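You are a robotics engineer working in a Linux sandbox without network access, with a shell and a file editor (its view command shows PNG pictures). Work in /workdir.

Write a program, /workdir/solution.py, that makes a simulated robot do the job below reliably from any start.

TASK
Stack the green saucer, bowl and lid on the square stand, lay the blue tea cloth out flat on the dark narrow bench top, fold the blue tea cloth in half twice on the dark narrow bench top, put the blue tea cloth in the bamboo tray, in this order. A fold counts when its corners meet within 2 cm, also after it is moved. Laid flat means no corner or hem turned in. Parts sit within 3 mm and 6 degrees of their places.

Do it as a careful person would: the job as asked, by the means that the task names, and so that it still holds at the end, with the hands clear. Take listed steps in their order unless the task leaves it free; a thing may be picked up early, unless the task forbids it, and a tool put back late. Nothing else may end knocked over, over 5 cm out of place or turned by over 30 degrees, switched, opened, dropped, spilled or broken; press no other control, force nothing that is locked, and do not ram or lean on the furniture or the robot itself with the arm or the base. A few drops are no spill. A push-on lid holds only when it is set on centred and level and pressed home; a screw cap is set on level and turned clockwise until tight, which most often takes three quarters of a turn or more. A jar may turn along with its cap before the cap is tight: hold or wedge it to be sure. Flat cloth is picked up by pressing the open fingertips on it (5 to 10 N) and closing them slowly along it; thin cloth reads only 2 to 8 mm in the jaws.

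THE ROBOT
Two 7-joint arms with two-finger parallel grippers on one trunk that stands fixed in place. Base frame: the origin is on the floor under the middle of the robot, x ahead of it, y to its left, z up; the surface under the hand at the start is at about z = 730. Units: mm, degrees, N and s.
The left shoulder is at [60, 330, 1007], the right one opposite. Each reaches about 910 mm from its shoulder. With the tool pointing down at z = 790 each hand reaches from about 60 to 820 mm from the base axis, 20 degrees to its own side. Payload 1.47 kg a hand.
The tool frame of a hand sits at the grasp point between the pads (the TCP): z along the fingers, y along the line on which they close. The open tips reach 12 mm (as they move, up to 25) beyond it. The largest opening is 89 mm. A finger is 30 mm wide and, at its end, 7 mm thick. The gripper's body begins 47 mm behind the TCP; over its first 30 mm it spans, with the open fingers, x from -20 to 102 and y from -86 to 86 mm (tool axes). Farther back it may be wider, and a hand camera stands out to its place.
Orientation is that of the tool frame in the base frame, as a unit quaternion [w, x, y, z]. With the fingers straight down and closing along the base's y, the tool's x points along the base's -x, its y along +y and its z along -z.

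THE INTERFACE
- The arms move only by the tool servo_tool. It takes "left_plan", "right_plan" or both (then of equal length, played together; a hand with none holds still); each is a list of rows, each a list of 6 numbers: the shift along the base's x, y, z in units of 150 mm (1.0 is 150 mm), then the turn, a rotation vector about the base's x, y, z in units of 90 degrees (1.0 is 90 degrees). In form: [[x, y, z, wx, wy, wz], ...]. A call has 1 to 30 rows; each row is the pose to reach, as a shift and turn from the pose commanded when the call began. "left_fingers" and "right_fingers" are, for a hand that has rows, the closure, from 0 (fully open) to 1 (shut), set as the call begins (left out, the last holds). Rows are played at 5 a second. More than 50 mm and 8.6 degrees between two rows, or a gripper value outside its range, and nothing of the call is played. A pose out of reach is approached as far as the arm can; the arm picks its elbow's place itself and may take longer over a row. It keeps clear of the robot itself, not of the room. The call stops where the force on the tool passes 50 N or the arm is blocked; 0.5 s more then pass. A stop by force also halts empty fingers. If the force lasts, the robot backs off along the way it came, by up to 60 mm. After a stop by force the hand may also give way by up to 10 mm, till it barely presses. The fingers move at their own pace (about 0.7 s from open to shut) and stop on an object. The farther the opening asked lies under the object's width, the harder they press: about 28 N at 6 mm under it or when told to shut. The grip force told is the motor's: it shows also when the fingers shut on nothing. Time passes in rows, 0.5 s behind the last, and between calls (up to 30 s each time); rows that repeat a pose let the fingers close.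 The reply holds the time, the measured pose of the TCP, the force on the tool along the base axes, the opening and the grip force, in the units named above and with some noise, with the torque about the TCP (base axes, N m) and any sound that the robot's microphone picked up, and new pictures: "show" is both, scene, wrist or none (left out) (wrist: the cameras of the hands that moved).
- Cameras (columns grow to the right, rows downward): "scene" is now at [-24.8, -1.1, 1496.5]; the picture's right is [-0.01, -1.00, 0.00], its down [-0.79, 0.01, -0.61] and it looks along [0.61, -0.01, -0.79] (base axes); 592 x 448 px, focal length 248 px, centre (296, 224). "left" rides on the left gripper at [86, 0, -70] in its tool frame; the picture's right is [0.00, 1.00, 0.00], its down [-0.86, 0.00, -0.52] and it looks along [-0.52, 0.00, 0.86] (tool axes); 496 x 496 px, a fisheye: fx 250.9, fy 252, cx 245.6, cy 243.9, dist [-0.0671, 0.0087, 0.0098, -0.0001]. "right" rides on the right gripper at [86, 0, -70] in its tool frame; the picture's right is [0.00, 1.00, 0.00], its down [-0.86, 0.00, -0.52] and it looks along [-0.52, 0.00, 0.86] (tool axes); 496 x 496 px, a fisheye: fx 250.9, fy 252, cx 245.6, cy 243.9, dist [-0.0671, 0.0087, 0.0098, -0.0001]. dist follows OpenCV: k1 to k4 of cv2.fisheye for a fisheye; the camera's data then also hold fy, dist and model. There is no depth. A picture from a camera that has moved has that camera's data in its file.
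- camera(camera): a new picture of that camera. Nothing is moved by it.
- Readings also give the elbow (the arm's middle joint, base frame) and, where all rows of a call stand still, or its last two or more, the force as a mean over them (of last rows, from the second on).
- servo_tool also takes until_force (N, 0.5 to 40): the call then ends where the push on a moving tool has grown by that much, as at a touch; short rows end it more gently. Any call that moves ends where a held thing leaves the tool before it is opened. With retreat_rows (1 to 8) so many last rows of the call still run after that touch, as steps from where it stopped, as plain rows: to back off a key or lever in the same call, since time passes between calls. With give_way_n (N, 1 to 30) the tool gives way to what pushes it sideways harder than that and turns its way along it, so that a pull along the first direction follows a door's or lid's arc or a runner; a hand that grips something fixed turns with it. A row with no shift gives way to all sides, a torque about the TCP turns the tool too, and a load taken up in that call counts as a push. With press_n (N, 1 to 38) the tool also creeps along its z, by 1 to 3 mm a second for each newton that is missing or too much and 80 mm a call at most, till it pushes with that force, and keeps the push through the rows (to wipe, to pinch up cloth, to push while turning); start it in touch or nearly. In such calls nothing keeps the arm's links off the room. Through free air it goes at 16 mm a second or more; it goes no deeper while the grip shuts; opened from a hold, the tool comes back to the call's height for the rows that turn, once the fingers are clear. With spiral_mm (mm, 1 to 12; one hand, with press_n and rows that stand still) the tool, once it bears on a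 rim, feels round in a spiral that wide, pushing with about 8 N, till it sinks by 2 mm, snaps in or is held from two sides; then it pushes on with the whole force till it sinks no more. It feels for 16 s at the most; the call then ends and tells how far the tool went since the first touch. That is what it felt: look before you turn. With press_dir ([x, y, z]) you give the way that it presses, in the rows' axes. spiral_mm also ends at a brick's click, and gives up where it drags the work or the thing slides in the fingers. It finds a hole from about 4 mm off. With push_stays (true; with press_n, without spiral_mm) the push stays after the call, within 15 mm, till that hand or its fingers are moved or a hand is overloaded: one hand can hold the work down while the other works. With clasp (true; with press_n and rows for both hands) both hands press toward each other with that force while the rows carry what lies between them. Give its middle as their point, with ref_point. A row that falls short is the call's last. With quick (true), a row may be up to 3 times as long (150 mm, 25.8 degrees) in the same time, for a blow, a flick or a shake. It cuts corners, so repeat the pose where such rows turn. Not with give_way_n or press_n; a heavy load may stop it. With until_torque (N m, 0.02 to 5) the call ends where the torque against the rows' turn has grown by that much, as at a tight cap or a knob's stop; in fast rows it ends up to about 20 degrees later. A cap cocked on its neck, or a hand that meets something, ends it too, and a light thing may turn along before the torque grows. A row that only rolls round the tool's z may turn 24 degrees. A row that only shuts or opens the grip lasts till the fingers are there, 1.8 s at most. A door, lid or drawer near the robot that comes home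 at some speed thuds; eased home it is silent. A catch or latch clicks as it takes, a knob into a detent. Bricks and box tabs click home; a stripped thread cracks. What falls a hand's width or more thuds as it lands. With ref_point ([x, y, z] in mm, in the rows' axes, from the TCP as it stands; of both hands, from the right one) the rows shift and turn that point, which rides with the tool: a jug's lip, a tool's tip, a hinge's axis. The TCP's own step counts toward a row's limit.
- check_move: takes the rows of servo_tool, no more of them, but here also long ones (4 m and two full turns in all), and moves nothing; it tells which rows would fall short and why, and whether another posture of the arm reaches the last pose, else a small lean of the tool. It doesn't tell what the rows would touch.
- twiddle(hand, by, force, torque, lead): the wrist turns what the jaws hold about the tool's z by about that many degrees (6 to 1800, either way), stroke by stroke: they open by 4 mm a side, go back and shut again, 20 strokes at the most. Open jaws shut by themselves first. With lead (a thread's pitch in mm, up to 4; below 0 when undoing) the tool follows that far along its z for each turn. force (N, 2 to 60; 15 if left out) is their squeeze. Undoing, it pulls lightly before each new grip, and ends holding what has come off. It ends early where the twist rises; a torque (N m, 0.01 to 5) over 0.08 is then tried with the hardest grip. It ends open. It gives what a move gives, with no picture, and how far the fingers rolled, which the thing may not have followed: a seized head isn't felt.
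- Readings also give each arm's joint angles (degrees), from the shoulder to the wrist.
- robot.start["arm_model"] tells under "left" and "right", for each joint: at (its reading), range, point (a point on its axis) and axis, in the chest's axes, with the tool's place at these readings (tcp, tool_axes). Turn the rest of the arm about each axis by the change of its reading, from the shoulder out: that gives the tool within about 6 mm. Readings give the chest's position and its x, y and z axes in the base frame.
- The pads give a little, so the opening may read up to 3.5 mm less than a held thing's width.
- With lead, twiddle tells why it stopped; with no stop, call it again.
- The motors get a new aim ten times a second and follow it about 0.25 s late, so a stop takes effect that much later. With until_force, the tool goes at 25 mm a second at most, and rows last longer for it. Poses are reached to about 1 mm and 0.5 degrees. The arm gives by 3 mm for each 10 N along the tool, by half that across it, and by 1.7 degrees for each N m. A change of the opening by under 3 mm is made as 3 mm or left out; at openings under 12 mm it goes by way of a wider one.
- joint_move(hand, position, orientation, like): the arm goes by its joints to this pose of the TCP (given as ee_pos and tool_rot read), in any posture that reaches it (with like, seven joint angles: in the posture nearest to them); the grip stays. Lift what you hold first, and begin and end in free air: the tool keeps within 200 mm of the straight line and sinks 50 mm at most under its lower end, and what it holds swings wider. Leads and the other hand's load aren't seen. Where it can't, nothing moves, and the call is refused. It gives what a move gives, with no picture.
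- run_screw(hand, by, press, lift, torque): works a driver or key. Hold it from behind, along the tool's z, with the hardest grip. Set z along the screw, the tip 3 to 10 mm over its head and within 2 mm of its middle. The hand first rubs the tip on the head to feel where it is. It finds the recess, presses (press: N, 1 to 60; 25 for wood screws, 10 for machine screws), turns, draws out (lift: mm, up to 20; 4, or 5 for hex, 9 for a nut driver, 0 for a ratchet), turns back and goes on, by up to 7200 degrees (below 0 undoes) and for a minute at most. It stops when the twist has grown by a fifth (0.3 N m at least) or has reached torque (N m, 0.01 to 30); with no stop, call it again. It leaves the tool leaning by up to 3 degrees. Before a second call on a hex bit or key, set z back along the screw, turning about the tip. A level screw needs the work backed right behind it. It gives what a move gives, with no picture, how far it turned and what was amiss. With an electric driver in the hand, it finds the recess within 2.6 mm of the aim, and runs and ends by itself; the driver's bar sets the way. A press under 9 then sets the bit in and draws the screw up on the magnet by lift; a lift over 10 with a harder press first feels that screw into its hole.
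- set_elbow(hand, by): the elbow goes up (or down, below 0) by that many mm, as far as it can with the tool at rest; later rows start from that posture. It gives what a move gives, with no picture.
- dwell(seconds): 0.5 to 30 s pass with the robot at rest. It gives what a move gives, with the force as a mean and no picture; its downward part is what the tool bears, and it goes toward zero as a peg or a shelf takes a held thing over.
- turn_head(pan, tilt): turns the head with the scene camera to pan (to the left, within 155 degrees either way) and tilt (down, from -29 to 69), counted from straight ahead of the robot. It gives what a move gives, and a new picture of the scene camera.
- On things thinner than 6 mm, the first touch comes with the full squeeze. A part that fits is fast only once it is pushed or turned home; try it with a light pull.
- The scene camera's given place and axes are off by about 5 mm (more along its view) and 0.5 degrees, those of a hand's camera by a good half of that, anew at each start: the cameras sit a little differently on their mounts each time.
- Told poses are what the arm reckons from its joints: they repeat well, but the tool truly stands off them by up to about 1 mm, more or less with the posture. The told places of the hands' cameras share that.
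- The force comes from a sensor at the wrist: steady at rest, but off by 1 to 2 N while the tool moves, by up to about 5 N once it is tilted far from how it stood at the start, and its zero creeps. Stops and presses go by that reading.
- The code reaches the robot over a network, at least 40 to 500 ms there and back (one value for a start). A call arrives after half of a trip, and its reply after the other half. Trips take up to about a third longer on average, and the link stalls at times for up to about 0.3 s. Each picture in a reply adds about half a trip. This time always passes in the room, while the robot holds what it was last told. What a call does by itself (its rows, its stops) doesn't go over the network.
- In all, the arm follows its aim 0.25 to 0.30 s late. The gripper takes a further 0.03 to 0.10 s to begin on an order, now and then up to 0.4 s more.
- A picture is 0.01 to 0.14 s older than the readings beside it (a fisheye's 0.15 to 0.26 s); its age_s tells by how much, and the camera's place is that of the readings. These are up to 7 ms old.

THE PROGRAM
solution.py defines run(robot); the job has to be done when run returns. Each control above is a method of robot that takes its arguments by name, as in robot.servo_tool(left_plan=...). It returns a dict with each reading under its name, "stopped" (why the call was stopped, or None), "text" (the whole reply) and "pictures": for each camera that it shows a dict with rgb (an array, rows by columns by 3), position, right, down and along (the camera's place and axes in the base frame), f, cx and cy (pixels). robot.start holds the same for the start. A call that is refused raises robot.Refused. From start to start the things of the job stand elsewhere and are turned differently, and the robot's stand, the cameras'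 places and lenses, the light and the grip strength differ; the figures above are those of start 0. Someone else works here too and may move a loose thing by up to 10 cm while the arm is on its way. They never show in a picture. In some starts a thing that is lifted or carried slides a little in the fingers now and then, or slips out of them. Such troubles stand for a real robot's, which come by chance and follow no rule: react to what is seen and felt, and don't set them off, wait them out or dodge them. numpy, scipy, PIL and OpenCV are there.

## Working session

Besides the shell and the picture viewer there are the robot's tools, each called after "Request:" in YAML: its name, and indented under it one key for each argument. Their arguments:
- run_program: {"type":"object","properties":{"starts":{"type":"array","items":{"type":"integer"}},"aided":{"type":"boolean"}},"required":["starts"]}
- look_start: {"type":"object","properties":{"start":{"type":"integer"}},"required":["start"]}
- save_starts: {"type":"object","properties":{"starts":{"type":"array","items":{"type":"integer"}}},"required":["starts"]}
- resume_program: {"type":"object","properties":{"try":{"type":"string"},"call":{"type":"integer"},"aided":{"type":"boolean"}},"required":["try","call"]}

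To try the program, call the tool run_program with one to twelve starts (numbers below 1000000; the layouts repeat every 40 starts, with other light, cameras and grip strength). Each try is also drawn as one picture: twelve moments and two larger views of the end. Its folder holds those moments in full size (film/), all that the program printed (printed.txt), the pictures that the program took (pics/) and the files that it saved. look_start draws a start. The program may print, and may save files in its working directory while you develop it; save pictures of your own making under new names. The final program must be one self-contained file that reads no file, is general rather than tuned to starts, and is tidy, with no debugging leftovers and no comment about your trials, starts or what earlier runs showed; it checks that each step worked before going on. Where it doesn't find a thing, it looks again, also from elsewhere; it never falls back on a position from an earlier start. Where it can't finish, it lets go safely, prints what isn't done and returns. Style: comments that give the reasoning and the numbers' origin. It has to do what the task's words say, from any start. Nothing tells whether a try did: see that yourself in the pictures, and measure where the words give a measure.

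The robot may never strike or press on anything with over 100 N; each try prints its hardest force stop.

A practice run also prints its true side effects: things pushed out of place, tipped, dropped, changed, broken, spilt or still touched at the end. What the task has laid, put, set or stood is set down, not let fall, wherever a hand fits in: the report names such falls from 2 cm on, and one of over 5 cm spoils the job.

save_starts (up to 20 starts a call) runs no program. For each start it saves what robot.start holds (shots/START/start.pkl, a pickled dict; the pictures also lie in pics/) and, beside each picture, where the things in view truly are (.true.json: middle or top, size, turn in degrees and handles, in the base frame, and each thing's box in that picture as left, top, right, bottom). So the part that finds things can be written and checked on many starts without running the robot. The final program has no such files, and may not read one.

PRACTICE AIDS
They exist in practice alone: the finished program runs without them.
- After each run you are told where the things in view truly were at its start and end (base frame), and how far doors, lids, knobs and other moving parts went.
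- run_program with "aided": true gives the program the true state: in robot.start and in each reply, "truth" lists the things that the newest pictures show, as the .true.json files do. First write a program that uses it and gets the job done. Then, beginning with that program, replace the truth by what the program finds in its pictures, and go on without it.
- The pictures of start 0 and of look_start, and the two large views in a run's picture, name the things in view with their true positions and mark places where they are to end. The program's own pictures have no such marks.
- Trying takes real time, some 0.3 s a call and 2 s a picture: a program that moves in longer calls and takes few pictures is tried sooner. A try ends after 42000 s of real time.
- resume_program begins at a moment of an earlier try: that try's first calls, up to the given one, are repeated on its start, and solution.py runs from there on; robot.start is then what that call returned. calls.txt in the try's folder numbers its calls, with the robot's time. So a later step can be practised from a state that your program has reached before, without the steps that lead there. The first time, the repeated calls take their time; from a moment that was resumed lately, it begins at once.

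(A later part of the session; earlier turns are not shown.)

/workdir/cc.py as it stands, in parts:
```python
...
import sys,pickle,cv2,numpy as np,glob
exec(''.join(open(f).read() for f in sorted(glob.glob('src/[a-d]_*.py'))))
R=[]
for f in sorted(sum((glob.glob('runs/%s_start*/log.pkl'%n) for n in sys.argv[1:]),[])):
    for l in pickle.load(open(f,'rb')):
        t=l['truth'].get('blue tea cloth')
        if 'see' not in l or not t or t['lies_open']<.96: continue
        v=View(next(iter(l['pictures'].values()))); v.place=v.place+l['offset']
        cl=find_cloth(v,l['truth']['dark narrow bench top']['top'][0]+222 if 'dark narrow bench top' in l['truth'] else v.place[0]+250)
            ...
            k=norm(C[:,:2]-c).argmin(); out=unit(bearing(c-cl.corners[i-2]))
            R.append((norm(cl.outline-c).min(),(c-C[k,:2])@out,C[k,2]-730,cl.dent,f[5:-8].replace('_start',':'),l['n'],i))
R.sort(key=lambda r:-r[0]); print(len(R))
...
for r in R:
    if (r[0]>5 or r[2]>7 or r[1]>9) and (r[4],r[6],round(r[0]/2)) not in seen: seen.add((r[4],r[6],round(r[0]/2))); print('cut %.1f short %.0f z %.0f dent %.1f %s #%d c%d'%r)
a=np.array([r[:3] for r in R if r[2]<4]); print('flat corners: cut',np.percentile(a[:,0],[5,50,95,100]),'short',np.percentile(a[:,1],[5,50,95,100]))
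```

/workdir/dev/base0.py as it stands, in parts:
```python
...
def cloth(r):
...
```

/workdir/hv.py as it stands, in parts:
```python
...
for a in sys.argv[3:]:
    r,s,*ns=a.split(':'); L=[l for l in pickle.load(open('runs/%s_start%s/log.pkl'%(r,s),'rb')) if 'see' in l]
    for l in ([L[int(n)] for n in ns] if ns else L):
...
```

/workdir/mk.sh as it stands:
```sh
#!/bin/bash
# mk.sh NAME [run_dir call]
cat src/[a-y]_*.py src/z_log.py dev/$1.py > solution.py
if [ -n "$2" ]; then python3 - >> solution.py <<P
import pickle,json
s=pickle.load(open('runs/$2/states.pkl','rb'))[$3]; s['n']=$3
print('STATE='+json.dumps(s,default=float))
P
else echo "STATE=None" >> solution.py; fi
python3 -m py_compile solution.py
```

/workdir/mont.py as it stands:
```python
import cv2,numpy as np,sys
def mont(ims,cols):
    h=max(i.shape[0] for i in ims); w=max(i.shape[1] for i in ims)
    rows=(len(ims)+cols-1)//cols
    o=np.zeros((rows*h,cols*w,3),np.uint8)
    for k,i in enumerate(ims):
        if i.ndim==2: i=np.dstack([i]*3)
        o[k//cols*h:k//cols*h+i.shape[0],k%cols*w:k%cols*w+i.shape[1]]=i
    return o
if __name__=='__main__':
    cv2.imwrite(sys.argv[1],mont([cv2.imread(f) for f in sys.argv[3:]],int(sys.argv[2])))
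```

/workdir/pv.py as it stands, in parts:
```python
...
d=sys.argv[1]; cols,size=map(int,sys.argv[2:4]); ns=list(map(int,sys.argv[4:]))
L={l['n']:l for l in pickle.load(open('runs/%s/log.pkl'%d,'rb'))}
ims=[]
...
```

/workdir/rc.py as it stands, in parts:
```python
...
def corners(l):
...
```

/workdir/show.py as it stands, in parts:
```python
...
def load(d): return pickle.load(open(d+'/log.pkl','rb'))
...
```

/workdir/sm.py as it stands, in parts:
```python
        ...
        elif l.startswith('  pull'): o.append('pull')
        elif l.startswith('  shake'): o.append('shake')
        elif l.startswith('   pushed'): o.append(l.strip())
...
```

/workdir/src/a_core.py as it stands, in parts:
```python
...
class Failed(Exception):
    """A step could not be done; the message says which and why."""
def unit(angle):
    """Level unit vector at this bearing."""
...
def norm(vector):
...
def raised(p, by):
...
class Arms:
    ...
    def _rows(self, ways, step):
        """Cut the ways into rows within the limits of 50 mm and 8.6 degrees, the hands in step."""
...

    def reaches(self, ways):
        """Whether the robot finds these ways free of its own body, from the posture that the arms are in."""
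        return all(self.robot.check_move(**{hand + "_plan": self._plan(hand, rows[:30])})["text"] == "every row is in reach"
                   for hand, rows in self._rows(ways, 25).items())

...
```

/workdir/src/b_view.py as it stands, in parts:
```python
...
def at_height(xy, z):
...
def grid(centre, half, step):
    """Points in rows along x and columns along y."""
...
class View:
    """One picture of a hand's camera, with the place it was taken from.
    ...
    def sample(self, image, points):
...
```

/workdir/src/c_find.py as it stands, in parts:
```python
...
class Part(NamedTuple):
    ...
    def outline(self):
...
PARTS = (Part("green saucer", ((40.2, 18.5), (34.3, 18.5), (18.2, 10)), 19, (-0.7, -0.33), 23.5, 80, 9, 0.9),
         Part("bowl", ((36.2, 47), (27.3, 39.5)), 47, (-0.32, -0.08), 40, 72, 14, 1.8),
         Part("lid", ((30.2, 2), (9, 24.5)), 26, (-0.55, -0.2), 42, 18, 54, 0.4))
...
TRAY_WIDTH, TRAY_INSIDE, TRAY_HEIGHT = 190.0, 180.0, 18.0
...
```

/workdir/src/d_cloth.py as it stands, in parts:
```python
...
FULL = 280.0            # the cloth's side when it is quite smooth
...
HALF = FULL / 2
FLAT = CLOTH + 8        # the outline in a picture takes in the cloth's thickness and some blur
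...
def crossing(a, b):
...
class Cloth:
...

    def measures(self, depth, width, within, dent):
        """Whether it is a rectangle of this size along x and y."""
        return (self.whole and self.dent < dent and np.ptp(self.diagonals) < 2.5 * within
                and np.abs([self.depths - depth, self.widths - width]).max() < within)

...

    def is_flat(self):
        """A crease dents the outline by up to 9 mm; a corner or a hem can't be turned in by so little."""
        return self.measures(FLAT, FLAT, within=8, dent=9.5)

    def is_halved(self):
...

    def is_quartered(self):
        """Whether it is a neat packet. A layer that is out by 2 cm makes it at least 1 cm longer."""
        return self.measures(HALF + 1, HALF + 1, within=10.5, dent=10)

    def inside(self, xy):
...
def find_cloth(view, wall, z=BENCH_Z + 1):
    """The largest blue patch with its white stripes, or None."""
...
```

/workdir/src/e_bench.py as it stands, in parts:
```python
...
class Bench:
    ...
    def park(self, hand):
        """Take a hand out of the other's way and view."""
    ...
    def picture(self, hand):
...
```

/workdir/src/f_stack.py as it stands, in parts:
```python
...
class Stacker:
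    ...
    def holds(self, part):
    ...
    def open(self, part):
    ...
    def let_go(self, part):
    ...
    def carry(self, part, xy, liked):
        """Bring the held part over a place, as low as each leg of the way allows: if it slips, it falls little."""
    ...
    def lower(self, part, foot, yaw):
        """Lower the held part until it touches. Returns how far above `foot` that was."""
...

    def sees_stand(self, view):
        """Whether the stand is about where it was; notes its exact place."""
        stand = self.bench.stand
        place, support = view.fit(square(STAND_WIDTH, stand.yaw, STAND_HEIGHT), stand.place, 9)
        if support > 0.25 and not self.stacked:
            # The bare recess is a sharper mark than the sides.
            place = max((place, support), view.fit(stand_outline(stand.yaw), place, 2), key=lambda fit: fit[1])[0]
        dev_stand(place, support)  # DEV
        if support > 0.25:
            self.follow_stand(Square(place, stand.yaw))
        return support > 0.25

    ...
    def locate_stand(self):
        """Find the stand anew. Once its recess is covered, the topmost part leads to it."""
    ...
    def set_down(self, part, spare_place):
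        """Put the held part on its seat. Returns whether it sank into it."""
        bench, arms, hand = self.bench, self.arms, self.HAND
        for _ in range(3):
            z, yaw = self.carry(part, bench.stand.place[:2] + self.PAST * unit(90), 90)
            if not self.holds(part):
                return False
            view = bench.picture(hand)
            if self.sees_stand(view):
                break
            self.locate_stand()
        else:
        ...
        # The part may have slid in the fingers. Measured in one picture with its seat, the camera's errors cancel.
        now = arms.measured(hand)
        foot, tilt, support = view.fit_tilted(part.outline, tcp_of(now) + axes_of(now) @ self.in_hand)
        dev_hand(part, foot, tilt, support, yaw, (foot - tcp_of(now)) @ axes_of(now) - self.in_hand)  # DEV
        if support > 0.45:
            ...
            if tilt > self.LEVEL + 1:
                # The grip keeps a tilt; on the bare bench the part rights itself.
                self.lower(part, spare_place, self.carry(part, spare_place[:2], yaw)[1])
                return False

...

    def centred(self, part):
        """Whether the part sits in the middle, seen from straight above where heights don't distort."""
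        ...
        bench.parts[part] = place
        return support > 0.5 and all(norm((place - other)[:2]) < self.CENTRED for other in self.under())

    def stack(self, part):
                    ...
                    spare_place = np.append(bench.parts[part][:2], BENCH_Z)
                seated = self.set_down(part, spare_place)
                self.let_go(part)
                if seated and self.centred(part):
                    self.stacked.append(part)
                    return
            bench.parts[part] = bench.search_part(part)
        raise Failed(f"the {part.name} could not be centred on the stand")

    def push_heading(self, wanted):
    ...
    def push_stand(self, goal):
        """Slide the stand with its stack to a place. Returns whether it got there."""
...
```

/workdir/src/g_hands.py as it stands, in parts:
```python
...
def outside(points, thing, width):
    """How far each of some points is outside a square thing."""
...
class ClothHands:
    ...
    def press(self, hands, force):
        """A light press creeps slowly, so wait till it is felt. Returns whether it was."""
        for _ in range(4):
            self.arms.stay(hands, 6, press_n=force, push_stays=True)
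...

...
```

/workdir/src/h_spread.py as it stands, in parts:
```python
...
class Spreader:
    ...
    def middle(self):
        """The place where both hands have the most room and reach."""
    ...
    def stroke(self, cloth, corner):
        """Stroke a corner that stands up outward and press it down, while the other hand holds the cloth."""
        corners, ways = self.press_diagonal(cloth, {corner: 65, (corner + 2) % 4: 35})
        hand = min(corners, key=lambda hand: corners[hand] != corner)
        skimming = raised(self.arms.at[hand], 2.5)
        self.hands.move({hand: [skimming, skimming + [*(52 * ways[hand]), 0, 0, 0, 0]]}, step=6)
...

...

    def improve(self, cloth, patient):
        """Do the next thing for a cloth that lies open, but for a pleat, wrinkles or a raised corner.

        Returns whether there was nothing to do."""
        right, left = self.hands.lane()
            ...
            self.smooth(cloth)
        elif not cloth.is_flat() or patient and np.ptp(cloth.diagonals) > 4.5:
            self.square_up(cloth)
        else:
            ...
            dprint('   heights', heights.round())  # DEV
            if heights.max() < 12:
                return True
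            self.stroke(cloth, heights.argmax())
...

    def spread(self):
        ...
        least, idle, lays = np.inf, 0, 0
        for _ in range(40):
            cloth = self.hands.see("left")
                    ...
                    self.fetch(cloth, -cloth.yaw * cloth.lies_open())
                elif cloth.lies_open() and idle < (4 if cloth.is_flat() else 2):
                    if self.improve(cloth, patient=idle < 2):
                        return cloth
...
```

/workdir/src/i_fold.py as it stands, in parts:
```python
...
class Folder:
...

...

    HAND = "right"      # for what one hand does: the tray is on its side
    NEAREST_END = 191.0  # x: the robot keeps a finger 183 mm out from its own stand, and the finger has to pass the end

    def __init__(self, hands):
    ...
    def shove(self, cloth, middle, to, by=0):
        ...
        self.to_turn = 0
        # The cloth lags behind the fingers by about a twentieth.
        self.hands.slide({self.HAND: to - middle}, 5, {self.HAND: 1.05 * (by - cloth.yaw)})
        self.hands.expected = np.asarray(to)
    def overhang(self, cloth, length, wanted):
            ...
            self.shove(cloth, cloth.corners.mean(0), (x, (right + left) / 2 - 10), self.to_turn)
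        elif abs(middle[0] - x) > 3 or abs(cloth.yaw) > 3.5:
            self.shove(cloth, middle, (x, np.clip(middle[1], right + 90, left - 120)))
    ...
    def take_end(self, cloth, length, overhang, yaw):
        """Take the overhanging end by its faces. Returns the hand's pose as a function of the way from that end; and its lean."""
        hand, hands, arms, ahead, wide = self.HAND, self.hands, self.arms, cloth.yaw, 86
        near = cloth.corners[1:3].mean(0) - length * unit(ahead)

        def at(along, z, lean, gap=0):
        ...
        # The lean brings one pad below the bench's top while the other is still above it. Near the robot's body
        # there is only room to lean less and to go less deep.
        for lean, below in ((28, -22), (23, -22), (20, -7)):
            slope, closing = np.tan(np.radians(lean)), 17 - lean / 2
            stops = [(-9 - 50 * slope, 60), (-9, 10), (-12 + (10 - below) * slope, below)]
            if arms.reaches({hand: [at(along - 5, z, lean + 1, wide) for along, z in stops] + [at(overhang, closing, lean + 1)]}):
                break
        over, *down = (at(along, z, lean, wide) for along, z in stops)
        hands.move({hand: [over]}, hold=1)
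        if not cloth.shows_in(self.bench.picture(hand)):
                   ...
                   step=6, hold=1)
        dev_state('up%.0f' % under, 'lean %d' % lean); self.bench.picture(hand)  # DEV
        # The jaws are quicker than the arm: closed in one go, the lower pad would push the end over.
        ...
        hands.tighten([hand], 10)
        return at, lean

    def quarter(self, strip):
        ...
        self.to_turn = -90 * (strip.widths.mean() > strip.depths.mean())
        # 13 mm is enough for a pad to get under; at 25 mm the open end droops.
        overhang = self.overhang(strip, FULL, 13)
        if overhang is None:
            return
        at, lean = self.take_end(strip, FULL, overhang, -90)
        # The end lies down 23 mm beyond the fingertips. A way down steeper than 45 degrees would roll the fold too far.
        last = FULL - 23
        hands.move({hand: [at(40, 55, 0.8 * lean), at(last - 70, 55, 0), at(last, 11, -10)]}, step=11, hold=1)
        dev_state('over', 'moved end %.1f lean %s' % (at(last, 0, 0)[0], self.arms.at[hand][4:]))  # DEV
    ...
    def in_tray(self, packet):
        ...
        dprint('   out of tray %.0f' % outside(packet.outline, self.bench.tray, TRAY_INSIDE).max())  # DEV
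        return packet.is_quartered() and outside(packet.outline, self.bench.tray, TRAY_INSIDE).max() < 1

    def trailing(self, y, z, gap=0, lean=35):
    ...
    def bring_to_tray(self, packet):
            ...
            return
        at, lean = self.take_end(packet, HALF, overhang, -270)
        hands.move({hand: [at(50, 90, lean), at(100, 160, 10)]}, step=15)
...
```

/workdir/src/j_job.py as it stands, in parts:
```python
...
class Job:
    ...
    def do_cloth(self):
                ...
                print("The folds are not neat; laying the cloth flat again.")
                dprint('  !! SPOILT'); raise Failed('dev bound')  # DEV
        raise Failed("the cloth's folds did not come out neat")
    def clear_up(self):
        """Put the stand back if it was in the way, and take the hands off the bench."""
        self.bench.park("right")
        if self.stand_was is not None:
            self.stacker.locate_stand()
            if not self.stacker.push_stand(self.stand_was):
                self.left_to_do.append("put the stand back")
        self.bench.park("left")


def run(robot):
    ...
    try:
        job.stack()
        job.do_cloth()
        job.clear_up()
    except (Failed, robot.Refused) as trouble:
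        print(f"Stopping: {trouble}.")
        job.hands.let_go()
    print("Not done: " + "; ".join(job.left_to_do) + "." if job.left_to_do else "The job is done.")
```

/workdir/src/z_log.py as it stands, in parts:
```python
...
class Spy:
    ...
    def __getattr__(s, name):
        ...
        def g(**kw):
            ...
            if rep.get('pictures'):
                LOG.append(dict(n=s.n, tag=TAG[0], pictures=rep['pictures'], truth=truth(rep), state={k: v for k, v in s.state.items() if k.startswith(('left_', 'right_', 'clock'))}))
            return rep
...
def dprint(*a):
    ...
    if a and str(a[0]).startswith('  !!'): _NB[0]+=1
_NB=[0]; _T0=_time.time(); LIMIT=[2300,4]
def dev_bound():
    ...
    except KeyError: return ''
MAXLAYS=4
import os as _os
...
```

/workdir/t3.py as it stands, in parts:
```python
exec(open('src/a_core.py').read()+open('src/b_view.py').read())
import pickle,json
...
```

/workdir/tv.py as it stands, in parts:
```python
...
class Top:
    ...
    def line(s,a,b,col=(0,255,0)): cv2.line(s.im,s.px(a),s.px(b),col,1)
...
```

```bash
cd /workdir && cp -r src src_old6 && python3 - <<'E'
import re
p='src/d_cloth.py'; s=open(p).read()
s=s.replace('''    def measures(self, depth, width, within, dent):''','''    def missing_corners(self):
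        """How far each corner falls short of the place where the hems beside it point."""
        missing = []
        for corner in self.corners:
            tip = norm(self.outline - corner).argmin()
            hems = (self.outline.take(tip + way * np.arange(20, 55), 0, mode="wrap") for way in (1, -1))
            missing.append(norm(self.outline - crossing(*map(line_through, hems))).min())
        return np.array(missing)

    def measures(self, depth, width, within, dent):''')
open(p,'w').write(s)
p='cc.py'; s=open(p).read()
s=s.replace("R.append((norm(cl.outline-c).min(),","R.append((cl.missing_corners()[i],")
s=s.replace("r[0]>5 or r[2]>7 or r[1]>9","r[0]>5.5 or r[2]>7")
open(p,'w').write(s)
E
python3 cc.py 06[78] 07? 080 | head -60
```

```text
516
cut 15.9 short 11 z 1 dent 8.4 071:105 #78 c3
cut 13.5 short 10 z 1 dent 7.9 071:105 #102 c3
cut 11.6 short 24 z 9 dent 11.4 080:6 #250 c0
cut 11.1 short 25 z 9 dent 9.6 080:6 #273 c3
cut 10.7 short 27 z 9 dent 10.7 080:6 #191 c3
cut 9.8 short 5 z 1 dent 7.4 071:65 #100 c1
cut 9.6 short 7 z 1 dent 6.5 080:41 #148 c3
cut 8.4 short 11 z 1 dent 9.8 073:105 #104 c0
cut 8.3 short 9 z 1 dent 7.6 074:105 #106 c0
cut 8.2 short 1 z 1 dent 9.8 073:105 #104 c1
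cut 8.1 short 5 z 1 dent 4.2 070:11 #177 c1
cut 7.9 short 2 z 1 dent 6.3 073:95 #100 c1
cut 7.3 short 1 z 5 dent 6.4 074:45 #328 c2
cut 7.1 short 7 z 1 dent 7.6 074:105 #106 c3
cut 7.0 short 10 z 1 dent 6.7 071:25 #123 c0
cut 7.0 short 6 z 1 dent 4.5 070:11 #193 c1
cut 6.9 short 1 z 5 dent 8.4 074:45 #317 c2
cut 6.9 short 7 z 9 dent 7.4 071:65 #100 c3
cut 6.9 short 3 z 1 dent 5.3 073:95 #112 c1
cut 6.8 short 7 z 1 dent 6.5 073:105 #127 c0
cut 6.8 short 11 z 1 dent 10.3 068:170 #121 c2
cut 6.5 short 9 z 1 dent 8.4 068:210 #181 c2
cut 6.5 short 6 z 1 dent 7.6 071:129 #88 c0
cut 6.5 short 10 z 1 dent 8.1 071:65 #88 c0
cut 6.4 short 4 z 1 dent 5.9 073:98 #78 c2
cut 6.4 short 8 z 1 dent 5.1 073:45 #135 c3
cut 6.3 short 7 z 1 dent 5.0 076:28 #134 c3
cut 6.3 short 9 z 1 dent 7.0 068:170 #234 c3
cut 6.1 short 1 z 1 dent 5.0 076:28 #134 c1
cut 6.0 short 5 z 2 dent 3.8 070:99 #122 c3
cut 6.0 short 2 z 1 dent 6.7 068:210 #262 c1
cut 5.9 short -2 z 1 dent 8.9 070:19 #113 c1
cut 5.9 short 9 z 1 dent 8.4 074:45 #317 c0
cut 5.8 short -1 z 1 dent 8.9 070:59 #89 c1
cut 5.7 short 7 z 4 dent 7.6 074:105 #106 c1
cut 5.6 short 1 z 1 dent 6.5 073:105 #127 c1
cut 5.6 short 6 z 1 dent 8.8 074:66 #100 c0
cut 5.5 short 1 z 1 dent 8.0 074:49 #92 c1
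cut 5.2 short 6 z 10 dent 6.4 074:45 #328 c3
cut 4.1 short 8 z 12 dent 8.4 074:45 #317 c3
cut 3.8 short 7 z 13 dent 8.4 074:45 #317 c1
cut 3.2 short 4 z 9 dent 7.4 072:9 #157 c3
cut 2.9 short 5 z 10 dent 4.5 070:11 #193 c3
cut 0.5 short 6 z 10 dent 7.0 068:165 #139 c0
cut 0.4 short 8 z 10 dent 3.6 080:43 #152 c0
flat corners: cut [ 0.57209901  2.9314664   6.42534362 15.85196183] short [-0.81051716  3.83840382  9.33887368 13.01712987]
```

```bash
cd /workdir && cp src_old6/d_cloth.py src/d_cloth.py && cat > ov.py <<'E'
# ov.py runs: crops of the overhanging end
import sys,pickle,cv2,numpy as np,glob
from mont import mont
exec(''.join(open(f).read() for f in sorted(glob.glob('src/[a-d]_*.py'))))
ims=[]
for f in sorted(sum((glob.glob('runs/%s_start*/log.pkl'%n) for n in sys.argv[1:]),[])):
    S=pickle.load(open(f.replace('log','states'),'rb')); k=0
    for l in pickle.load(open(f,'rb')):
        t=l['truth'].get('blue tea cloth')
        if 'see' not in l or not t or l['see']<732.5: continue
        wall=S[max(S)]['wall']; edge=wall-447
        v=View(next(iter(l['pictures'].values()))); v.place=v.place+l['offset']
        cl=find_cloth(v,wall,l['see'])
        if cl.outline[:,0].min()>edge+4: continue
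        k+=1
        if k>2: continue
        c=np.array([edge,cl.corners[[0,3],1].mean()]); g=at_height(grid(c,110,0.7),732)[::-1,::-1][110:230]
        im=np.stack([v.sample(v.rgb[...,k],g) for k in(2,1,0)],-1).clip(0,255).astype(np.uint8).copy()
        txt=f[5:-8].replace('_start',':')
        if hasattr(cl,'near_end'):
            e=cl.near_end(edge); r=int((c[0]+110-e[0])/.7-110); q=int((c[1]+110-e[1])/.7); cv2.line(im,(q-25,r),(q+25,r),(0,0,255),1)
        cv2.putText(im,txt,(3,13),0,.45,(0,255,255),1); ims.append(im)
cv2.imwrite('v/a.png',mont(ims,4)); print(len(ims))
E
python3 ov.py 076 080 074
```

```text
31
```

View /workdir/v/a.png

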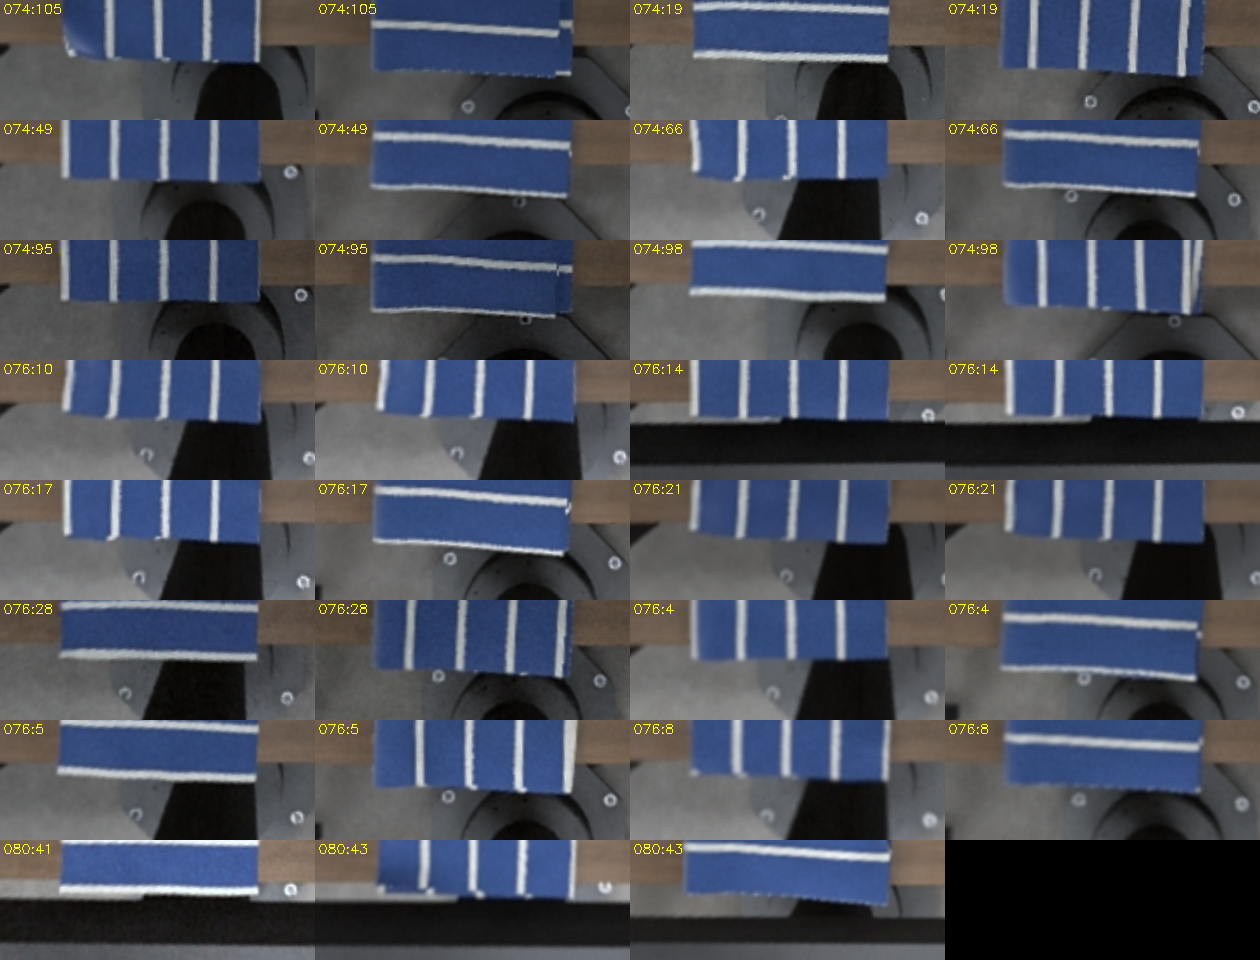

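```bash
cd /workdir && grep -B3 -A4 -m1 'heights' runs/080_start27/dev.txt | cut -c1-220; n=$(grep -B1 -m1 heights runs/080_start27/dev.txt | head -1 | sed 's/ #\([0-9]*\).*/\1/'); sed -n "$((n)),$((n+22))p" runs/080_start27/calls.txt | cut -c1-150; grep -h -B1 heights runs/0[78]*/dev.txt | grep -v '^--' | paste - - | python3 -c "
import sys,re,numpy as np
for l in sys.stdin:
    m=re.findall(r'(-?\d+),(-?\d+),(-?\d+)',l)
    if len(m)!=4: continue
    C=np.array(m,float); h=np.array(re.findall(r'[\d.]+',l.split('heights')[1]),float)
    c=C[:,:2].mean(0); a=(np.degrees(np.arctan2(*(C[:,1::-1]-c[::-1]).T))-180)%360; z=C[np.argsort(a),2]
    if h.max()>7 or z.max()>7: print('x%.0f'%c[0],z.astype(int),h.astype(int))
"
```

```text
 #160 see     gap 0.0 0.0 | 530,-141,1 530,129,1 800,137,1 805,-135,1 top7 op0.98 L 270 270 272 275 D 388 381 | d 277 277 w 274 280 dent 6.3
 #172 see     gap 0.0 0.0 | 535,-144,1 527,130,1 799,136,1 811,-138,1 top8 op0.98 L 274 272 274 276 D 385 390 | d 277 277 w 277 282 dent 4.5
 #184 see     gap 0.0 0.0 | 533,-145,2 527,129,1 802,139,1 810,-136,1 top6 op1.00 L 274 275 275 277 D 391 388 | d 281 277 w 279 282 dent 4.4
   heights [ 3. 16.  5.  2.]
 #201 see     gap 0.0 0.0 | 576,-160,1 555,99,1 809,100,1 828,-170,1 top21 op0.86 L 260 254 271 252 D 349 383 | d 255 265 w 253 265 dent 12.9
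pairs 2.60(0.9 0.8 256/270) 2.52(0.9 0.8 260/270) 2.32(0.8 0.9 264/270) 2.09(0.8 0.9 276/270)
   awkward 110
   awkward 113
184 412.2 s camera
185 414.3 s servo_tool
186 414.7 s camera
187 417.7 s servo_tool
188 418.1 s camera
189 421.0 s servo_tool
190 424.9 s servo_tool
191 427.2 s servo_tool
192 427.6 s camera
193 429.9 s servo_tool
194 432.1 s servo_tool
195 435.0 s servo_tool
196 437.1 s servo_tool
197 439.2 s servo_tool
198 443.3 s servo_tool
199 444.5 s joint_move
200 447.0 s servo_tool
201 447.4 s camera
202 452.0 s servo_tool
203 453.5 s joint_move
204 459.0 s servo_tool
205 461.3 s servo_tool
206 463.7 s servo_tool
x588 [ 1  1  1 15] [ 3  4  4 13]
x584 [ 1  1  1 11] [4 5 4 8]
x524 [1 1 1 9] [5 3 3 9]
x466 [1 1 4 1] [ 4  3  6 12]
x466 [1 1 3 1] [3 4 6 8]
x468 [ 1 13  5 10] [ 2 13  4  9]
x462 [1 1 2 1] [1 3 8 2]
x368 [ 1  1  1 10] [ 6  2  3 10]
x417 [ 1  1  1 12] [ 5  3  4 16]
x416 [ 1  1  1 10] [ 5  2  3 16]
x416 [ 1  1  1 10] [ 7  2  4 16]
x416 [ 1  1  1 10] [ 4  1  1 15]
x412 [9 1 1 1] [13  1  2  7]
x412 [9 1 1 1] [13  2  3  6]
x407 [9 1 1 1] [12  1  1  8]
x407 [9 1 1 1] [11  2  1  6]
x477 [9 1 1 1] [8 2 1 5]
x570 [12  1  1  1] [15  2  3  3]
x568 [11  2  1  1] [14  2  0  6]
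x567 [10  2  1  1] [12  3  3  4]
x572 [1 1 1 1] [3 8 4 5]
x560 [ 1 11  1  1] [5 8 3 3]
x668 [2 1 1 1] [ 3 16  5  2]
x367 [10  3  1  1] [10  3  2  2]
```

```bash
cd /workdir && cat mv.py; python3 mv.py 60 2>&1 | tail -30 | cut -c1-220
```

```text
import pickle,numpy as np,glob,sys
for d in sorted(glob.glob('runs/*_start*')):
    if int(d[5:8])<int(sys.argv[1]): continue
    try: L=pickle.load(open(d+'/log.pkl','rb'))
    except Exception: continue
    o=[]
    for name in('bamboo tray','square brewing stand'):
        last=None
        for l in L:
            t=l['truth'].get(name)
            if t:
                c=np.array(t.get('centre') or t.get('top'))[:2]
                if last is not None and np.linalg.norm(c-last)>6: o.append('%s#%d %s'%(name[-5:],l['n'],(c-last).round()))
                last=c
    if o: print(d[5:],'; '.join(o[:4]))
062_start27 stand#77 [-5. 36.]
062_start32 stand#80 [ 20. 120.]
069_start16 stand#130 [64. 55.]
073_start45 stand#170 [89. 18.]
074_start28  tray#106 [-13.  17.];  tray#123 [8. 2.];  tray#171 [12.  1.];  tray#187 [-13.  -6.]
```

```bash
cd /workdir && cat > mv2.py <<'E'
import pickle,numpy as np,glob,sys
for d in sorted(glob.glob('runs/*_start*')):
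    if not int(sys.argv[1])<=int(d[5:8])<=int(sys.argv[2]): continue
    try: L=pickle.load(open(d+'/log.pkl','rb'))
    except Exception: continue
    o=[]
    for name in('bamboo tray','square brewing stand'):
        last=None
        for l in L:
            t=(l.get('truth') or {}); t=t.get(name) if isinstance(t,dict) else None
            if t:
                c=np.array(t.get('centre') or t.get('top'))[:2]
                if last is not None and np.linalg.norm(c-last)>25: o.append('%s#%d-%d %s'%(name[-5:],n,l['n'],(c-last).round()))
                last=c; n=l['n']
    if o: print(d[5:],'; '.join(o[:4]))
E
python3 mv2.py 0 59 2>&1 | tail -30 | cut -c1-220; grep -h -i 'tray' runs/*/printed.txt | sort | uniq -c | sort -rn | head -5
```

```text
Traceback (most recent call last):
  File "/workdir/mv2.py", line 10, in <module>
    t=(l.get('truth') or {}); t=t.get(name) if isinstance(t,dict) else None
       ^^^^^
AttributeError: 'tuple' object has no attribute 'get'
     13 Not done: lay the cloth flat; fold the cloth twice; put the cloth in the tray.
      4 Not done: put the cloth in the tray.
      3 Not done: fold the cloth twice; put the cloth in the tray.
      1 dict_keys(['stopped', 'text', 'taken', 'truth', 'pictures']) taken [{'name': 'square brewing stand', 'centre': [482.0, 231.0, 737.0], 'size': [120.0, 120.0, 14.0], 'yaw': -56.0, 'tilt': 0, 'foot_top_z': [730.0, 744.0]}, {'name': 'green saucer', 'centre': [543.0, 388.0, 739.0], 'size': [80.0, 78.0, 19.0], 'yaw': 115.0, 'tilt': 0, 'foot_top_z': [730.0, 749.0]}, {'name': 'brewing bowl', 'centre': [338.0, 314.0, 753.0], 'size': [72.0, 70.0, 47.0], 'yaw': 161.0, 'tilt': 0, 'foot_top_z': [730.0, 777.0]}, {'name': 'brewing bowl lid', 'centre': [320.0, 195.0, 743.0], 'size': [59.0, 59.0, 26.0], 'yaw': -113.0, 'tilt':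 0, 'foot_top_z': [730.0, 756.0]}, {'name': 'blue tea cloth', 'centre': [406.0, 15.0, 746.0], 'corners': [[334.0, 29.0, 742.0], [424.0, -120.0, 731.0], [519.0, 1.0, 743.0], [483.0, 100.0, 731.0]], 'top_z': 788.0, 'own_corners': [[394.0, -30.0, 731.0], [380.0, 67.0, 732.0], [483.0, 100.0, 731.0], [424.0, -120.0, 731.0]], 'lies_open': 0.35}, {'name': 'dark narrow bench top', 'top': [424.0, -265.0, 730.0], 'size': [1450.0, 428.0], 'yaw': -90.0}, {'name': 'cloth tray', 'top': [400.0, -255.0, 735.0], 'size': [180.0, 180.0], 'yaw': -90.0}, {'name': 'bamboo tray', 'centre': [400.0, -255.0, 739.0], 'size': [190.0, 190.0, 18.0], 'yaw': -90.0, 'tilt': 0, 'foot_top_z': [730.0, 748.0]}]
      1 [{'name': 'square brewing stand', 'centre': [482.0, 231.0, 737.0], 'size': [120.0, 120.0, 14.0], 'yaw': -56.0, 'tilt': 0, 'foot_top_z': [730.0, 744.0]}, {'name': 'green saucer', 'centre': [543.0, 388.0, 739.0], 'size': [80.0, 78.0, 19.0], 'yaw': 115.0, 'tilt': 0, 'foot_top_z': [730.0, 749.0]}, {'name': 'brewing bowl', 'centre': [338.0, 314.0, 753.0], 'size': [72.0, 70.0, 47.0], 'yaw': 161.0, 'tilt': 0, 'foot_top_z': [730.0, 777.0]}, {'name': 'brewing bowl lid', 'centre': [320.0, 195.0, 743.0], 'size': [59.0, 59.0, 26.0], 'yaw': -113.0, 'tilt': 0, 'foot_top_z': [730.0, 756.0]}, {'name': 'blue tea cloth', 'centre': [406.0, 15.0, 746.0], 'corners': [[334.0, 29.0, 742.0], [424.0, -120.0, 731.0], [519.0, 1.0, 743.0], [483.0, 100.0, 731.0]], 'top_z': 788.0, 'own_corners': [[394.0, -30.0, 731.0], [380.0, 67.0, 732.0], [483.0, 100.0, 731.0], [424.0, -120.0, 731.0]], 'lies_open': 0.35}, {'name': 'dark narrow bench top', 'top': [424.0, -265.0, 730.0], 'size': [1450.0, 428.0], 'yaw': -90.0}, {'name': 'cloth tray', 'top': [400.0, -255.0, 735.0], 'size': [180.0, 180.0], 'yaw': -90.0}, {'name': 'bamboo tray',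 'centre': [400.0, -255.0, 739.0], 'size': [190.0, 190.0, 18.0], 'yaw': -90.0, 'tilt': 0, 'foot_top_z': [730.0, 748.0]}]
```

```bash
cd /workdir && python3 - <<'E'
def sub(p,*pairs):
    s=open(p).read()
    for a,b in pairs:
        assert s.count(a)==1,(p,a,s.count(a)); s=s.replace(a,b)
    open(p,'w').write(s)
sub('src/a_core.py',
 ('''    def reaches(self, ways):''','''    def reaches(self, ways, step=25):'''),
 ('''self._rows(ways, 25).items())''','''self._rows(ways, step).items())'''))
sub('src/d_cloth.py',
 ('''    def measures(self, depth, width, within, dent):''','''    def cuts(self):
        """How far the outline falls short of each corner."""
        return norm(self.corners[:, None] - self.outline).min(1)

    def measures(self, depth, width, within, dent):'''),
 ('''    def is_flat(self):
        """A crease dents the outline by up to 9 mm; a corner or a hem can't be turned in by so little."""
        return self.measures(FLAT, FLAT, within=8, dent=9.5)
''','''    def is_flat(self, dent=9.5):
        """A crease dents the outline by up to 9 mm; a corner or a hem can't be turned in by so little."""
        return self.measures(FLAT, FLAT, 8, dent)
'''),
 ('''    def is_quartered(self):
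        """Whether it is a neat packet. A layer that is out by 2 cm makes it at least 1 cm longer."""
        return self.measures(HALF + 1, HALF + 1, within=10.5, dent=10)
''','''    def is_quartered(self, dent=10):
        """Whether it is a neat packet. A layer that is out by 2 cm makes it at least 1 cm longer."""
        return self.measures(HALF + 1, HALF + 1, 10.5, dent)
'''))
sub('src/h_spread.py',
 ('''"""Stroke a corner that stands up outward and press it down, while the other hand holds the cloth."""''','''"""Stroke a corner that stands up or lies back outward and press it down, while the other hand holds the cloth."""'''),
 ('raised(self.arms.at[hand], 2.5)','raised(self.arms.at[hand], 4)'),
 ('''    def improve(self, cloth, patient):
        """Do the next thing for a cloth that lies open, but for a pleat, wrinkles or a raised corner.

        Returns whether there was nothing to do."""''','''    def improve(self, cloth, idle):
        """Do the next thing for a cloth that lies open, but for a pleat, wrinkles or a bent corner.

        `idle` counts the rounds that have brought nothing. Returns whether there was nothing to do."""'''),
 ('''        elif not cloth.is_flat() or patient and np.ptp(cloth.diagonals) > 4.5:
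''','''        elif not cloth.is_flat() and idle % 2 and cloth.cuts().max() > 9:
            dprint('  dog-ear')  # DEV
            self.stroke(cloth, cloth.cuts().argmax())
        elif not cloth.is_flat() or idle < 2 and np.ptp(cloth.diagonals) > 4.5:
'''),
 ('''            if heights.max() < 12:
''','''            # A creased tip springs back to some 12 mm however it is pressed; 5 mm more is the measurement's error.
            if heights.max() < 17:
'''),
 ('for _ in range(40):','for _ in range(80):'),
 ('''idle < (4 if cloth.is_flat() else 2):
                    if self.improve(cloth, patient=idle < 2):''','''idle < (4 if cloth.is_flat(dent=16) else 2):
                    if self.improve(cloth, idle):'''))
sub('src/i_fold.py',
 ('''    NEAREST_END = 191.0  # x: the robot keeps a finger 183 mm out from its own stand, and the finger has to pass the end
''','''    NEAREST_END = 188.0  # x: the robot keeps a finger 180 mm out from its own stand, and the finger has to pass the end
'''),
 ('''        # The cloth lags behind the fingers by about a twentieth.''','''        # In a turn the cloth lags behind the fingers by about a twelfth.'''),
 ('1.05 * (by - cloth.yaw)','1.08 * (by - cloth.yaw)'),
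 ('''        elif abs(middle[0] - x) > 3 or abs(cloth.yaw) > 3.5:''','''        elif abs(middle[0] - x) > 2.5 or abs(cloth.yaw) > 3:'''),
 ('''        """Take the overhanging end by its faces. Returns the hand's pose as a function of the way from that end; and its lean."""''',
  '''        """Take the overhanging end by its faces.

        Returns the hand's pose as a function of the way from that end, its lean, and how deep the end is in the jaws."""'''),
 ('''        # there is only room to lean less and to go less deep.
        for lean, below in ((28, -22), (23, -22), (20, -7)):
            slope, closing = np.tan(np.radians(lean)), 17 - lean / 2
            stops = [(-9 - 50 * slope, 60), (-9, 10), (-12 + (10 - below) * slope, below)]
            if arms.reaches({hand: [at(along - 5, z, lean + 1, wide) for along, z in stops] + [at(overhang, closing, lean + 1)]}):
                break
        over, *down = (at(along, z, lean, wide) for along, z in stops)
''','''        # there is only room to lean less, to go less deep and to pass the end more closely.
        for lean, below, clear in ((28, -22, 8), (24, -22, 8), *((21, -18, clear) for clear in (8, 6.5, 5, 3.5))):
            slope, closing = np.tan(np.radians(lean)), 17 - lean / 2
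            stops = [(-clear - 15, 60, lean - 5), (-clear, 10, lean - 5), (-clear, -4, lean - 5),
                     (-clear - (4 + below) * slope, below, lean)]
            if arms.reaches({hand: [at(along - 1, z, tilt + 0.5, wide) for along, z, tilt in stops]
                             + [at(overhang, closing, lean + 1)]}, step=8):
                break
        else:
            dprint('   no way down')  # DEV
        over, *down = (at(*stop, wide) for stop in stops)
'''),
 ("""'lean %d' % lean); self.bench.picture(hand)  # DEV""","""'lean %d clear %.1f' % (lean, clear))  # DEV"""),
 ('''        return at, lean
''','''        return at, lean, -below / unit(lean)[0]
'''),
 ('''        # 13 mm is enough for a pad to get under; at 25 mm the open end droops.
        overhang = self.overhang(strip, FULL, 13)''','''        # Both layers have to overhang by some 10 mm for a pad to get under; at 25 mm the open end droops.
        overhang = self.overhang(strip, FULL, 16)'''),
 ('''        at, lean = self.take_end(strip, FULL, overhang, -90)
        # The end lies down 23 mm beyond the fingertips. A way down steeper than 45 degrees would roll the fold too far.
        last = FULL - 23
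''','''        at, lean, depth = self.take_end(strip, FULL, overhang, -90)
        # What is in the jaws lies down beyond the fingertips. A way down steeper than 45 degrees would roll the fold too far.
        last = FULL - depth
'''),
 ('''        return packet.is_quartered() and outside(packet.outline, self.bench.tray, TRAY_INSIDE).max() < 1
''','''        if outside(packet.outline, self.bench.tray, TRAY_INSIDE).max() > 1:
            return False
        if not packet.is_quartered(dent=13):    # the fingers leave a dent in the fold
            raise Spoilt
        return True
'''),
 ('at, lean = self.take_end(packet','at, lean, _ = self.take_end(packet'))
sub('src/j_job.py',
 ('for _ in range(3):','for _ in range(4):'),
 ("""dprint('  !! SPOILT'); raise Failed('dev bound')  # DEV""","""dprint('  !! SPOILT')  # DEV"""),
 ('''        """Put the stand back if it was in the way, and take the hands off the bench."""
        self.bench.park("right")
        if self.stand_was is not None:
            self.stacker.locate_stand()
            if not self.stacker.push_stand(self.stand_was):
                self.left_to_do.append("put the stand back")
        self.bench.park("left")
''','''        """Put the stand back if it was in the way, see that the stack has held, and take the hands off the bench."""
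        self.bench.park("right")
        if self.STEPS[0] not in self.left_to_do:
            self.stacker.locate_stand()
            if self.stand_was is not None and not self.stacker.push_stand(self.stand_was):
                self.left_to_do.append("put the stand back")
            if not self.stacker.centred(PARTS[-1], within=4):
                self.left_to_do.insert(0, self.STEPS[0])
        self.bench.park("left")
'''),
 ('''    try:
        job.stack()
        job.do_cloth()
        job.clear_up()
    except (Failed, robot.Refused) as trouble:
        print(f"Stopping: {trouble}.")
        job.hands.let_go()
''','''    for steps in ((job.stack, job.do_cloth), (job.hands.let_go, job.clear_up)):
        try:
            for step in steps:
                step()
        except (Failed, robot.Refused) as trouble:
            print(f"Stopping: {trouble}.")
'''))
sub('src/f_stack.py',
 ('def centred(self, part):','def centred(self, part, within=CENTRED):'),
 ('< self.CENTRED for other','< within for other'))
sub('src/z_log.py',
 ("pictures=rep['pictures'],","pictures={k:dict(p,rgb=cv2.imencode('.jpg',np.asarray(p['rgb']),[1,93])[1].tobytes()) for k,p in rep['pictures'].items()},"),
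 ("LIMIT=[2300,4]","LIMIT=[2600,6]"),("MAXLAYS=4","MAXLAYS=6"))
E
cat > lg.py <<'E'
import pickle,cv2,numpy as np
def load(f):
    L=pickle.load(open(f,'rb'))
    for l in L:
        for p in l['pictures'].values():
            if isinstance(p['rgb'],bytes): p['rgb']=cv2.imdecode(np.frombuffer(p['rgb'],np.uint8),1)
    return L
E
sed -i "s/pickle.load(open('runs\/%s_start%s\/log.pkl'%(r,s),'rb'))/__import__('lg').load('runs\/%s_start%s\/log.pkl'%(r,s))/" hv.py
sed -i "s/pickle.load(open('runs\/%s\/log.pkl'%d,'rb'))/__import__('lg').load('runs\/%s\/log.pkl'%d)/" pv.py
sed -i "s/pickle.load(open(f,'rb'))/__import__('lg').load(f)/" ov.py cc.py
sed -i "s/        elif l.startswith('  shake'): o.append('shake')/        elif l.startswith('  shake'): o.append('shake')\n        elif l.startswith('  dog-ear'): o.append('ear')\n        elif l.startswith('   no way'): o.append('NOWAY')/" sm.py
cat dev/f1.py; grep -n lg hv.py pv.py | cut -c1-80
```

```text
MAXLAYS=4
def run(robot):
    t0=_time.time()
    robot,B=quick_survey(robot)
    H=ClothHands(B); S=Spreader(H); F=Folder(H)
    dprint('STACKED #%d edge %.0f lane %.0f %.0f .'%(robot.n,B.edge,*H.lane()))
    Cloth.is_quartered=lambda s: s.measures(HALF+4,HALF+4,within=18,dent=20)
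    try: F.store(F.second_fold(F.first_fold(S.spread())))
    except (Failed,Disturbed,Spoilt) as e: print('FAILED',repr(e))
    finally: dev_state('END','real %.0f'%(_time.time()-t0)); save_log()
hv.py:7:    r,s,*ns=a.split(':'); L=[l for l in __import__('lg').load('runs/%s_s
pv.py:5:L={l['n']:l for l in __import__('lg').load('runs/%s/log.pkl'%d)}
```

```bash
cd /workdir && python3 - <<'E'
def sub(p,*pairs):
    s=open(p).read()
    for a,b in pairs:
        assert s.count(a)==1,(p,a,s.count(a)); s=s.replace(a,b)
    open(p,'w').write(s)
sub('src/f_stack.py',
 ('''    def sees_stand(self, view):''','''    def put_aside(self, part, place):
        if self.holds(part):
            self.lower(part, place, self.carry(part, place[:2], self.arms.at[self.HAND][3])[1])

    def sees_stand(self, view):'''),
 ('''                self.lower(part, spare_place, self.carry(part, spare_place[:2], yaw)[1])
''','''                self.put_aside(part, spare_place)
'''),
 ('''                seated = self.set_down(part, spare_place)
                self.let_go(part)
''','''                try:
                    seated = self.set_down(part, spare_place)
                except Failed:
                    self.put_aside(part, spare_place)
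                    raise
                finally:
                    self.let_go(part)
'''))
E
./mk.sh full
```

```text
(no output)
```

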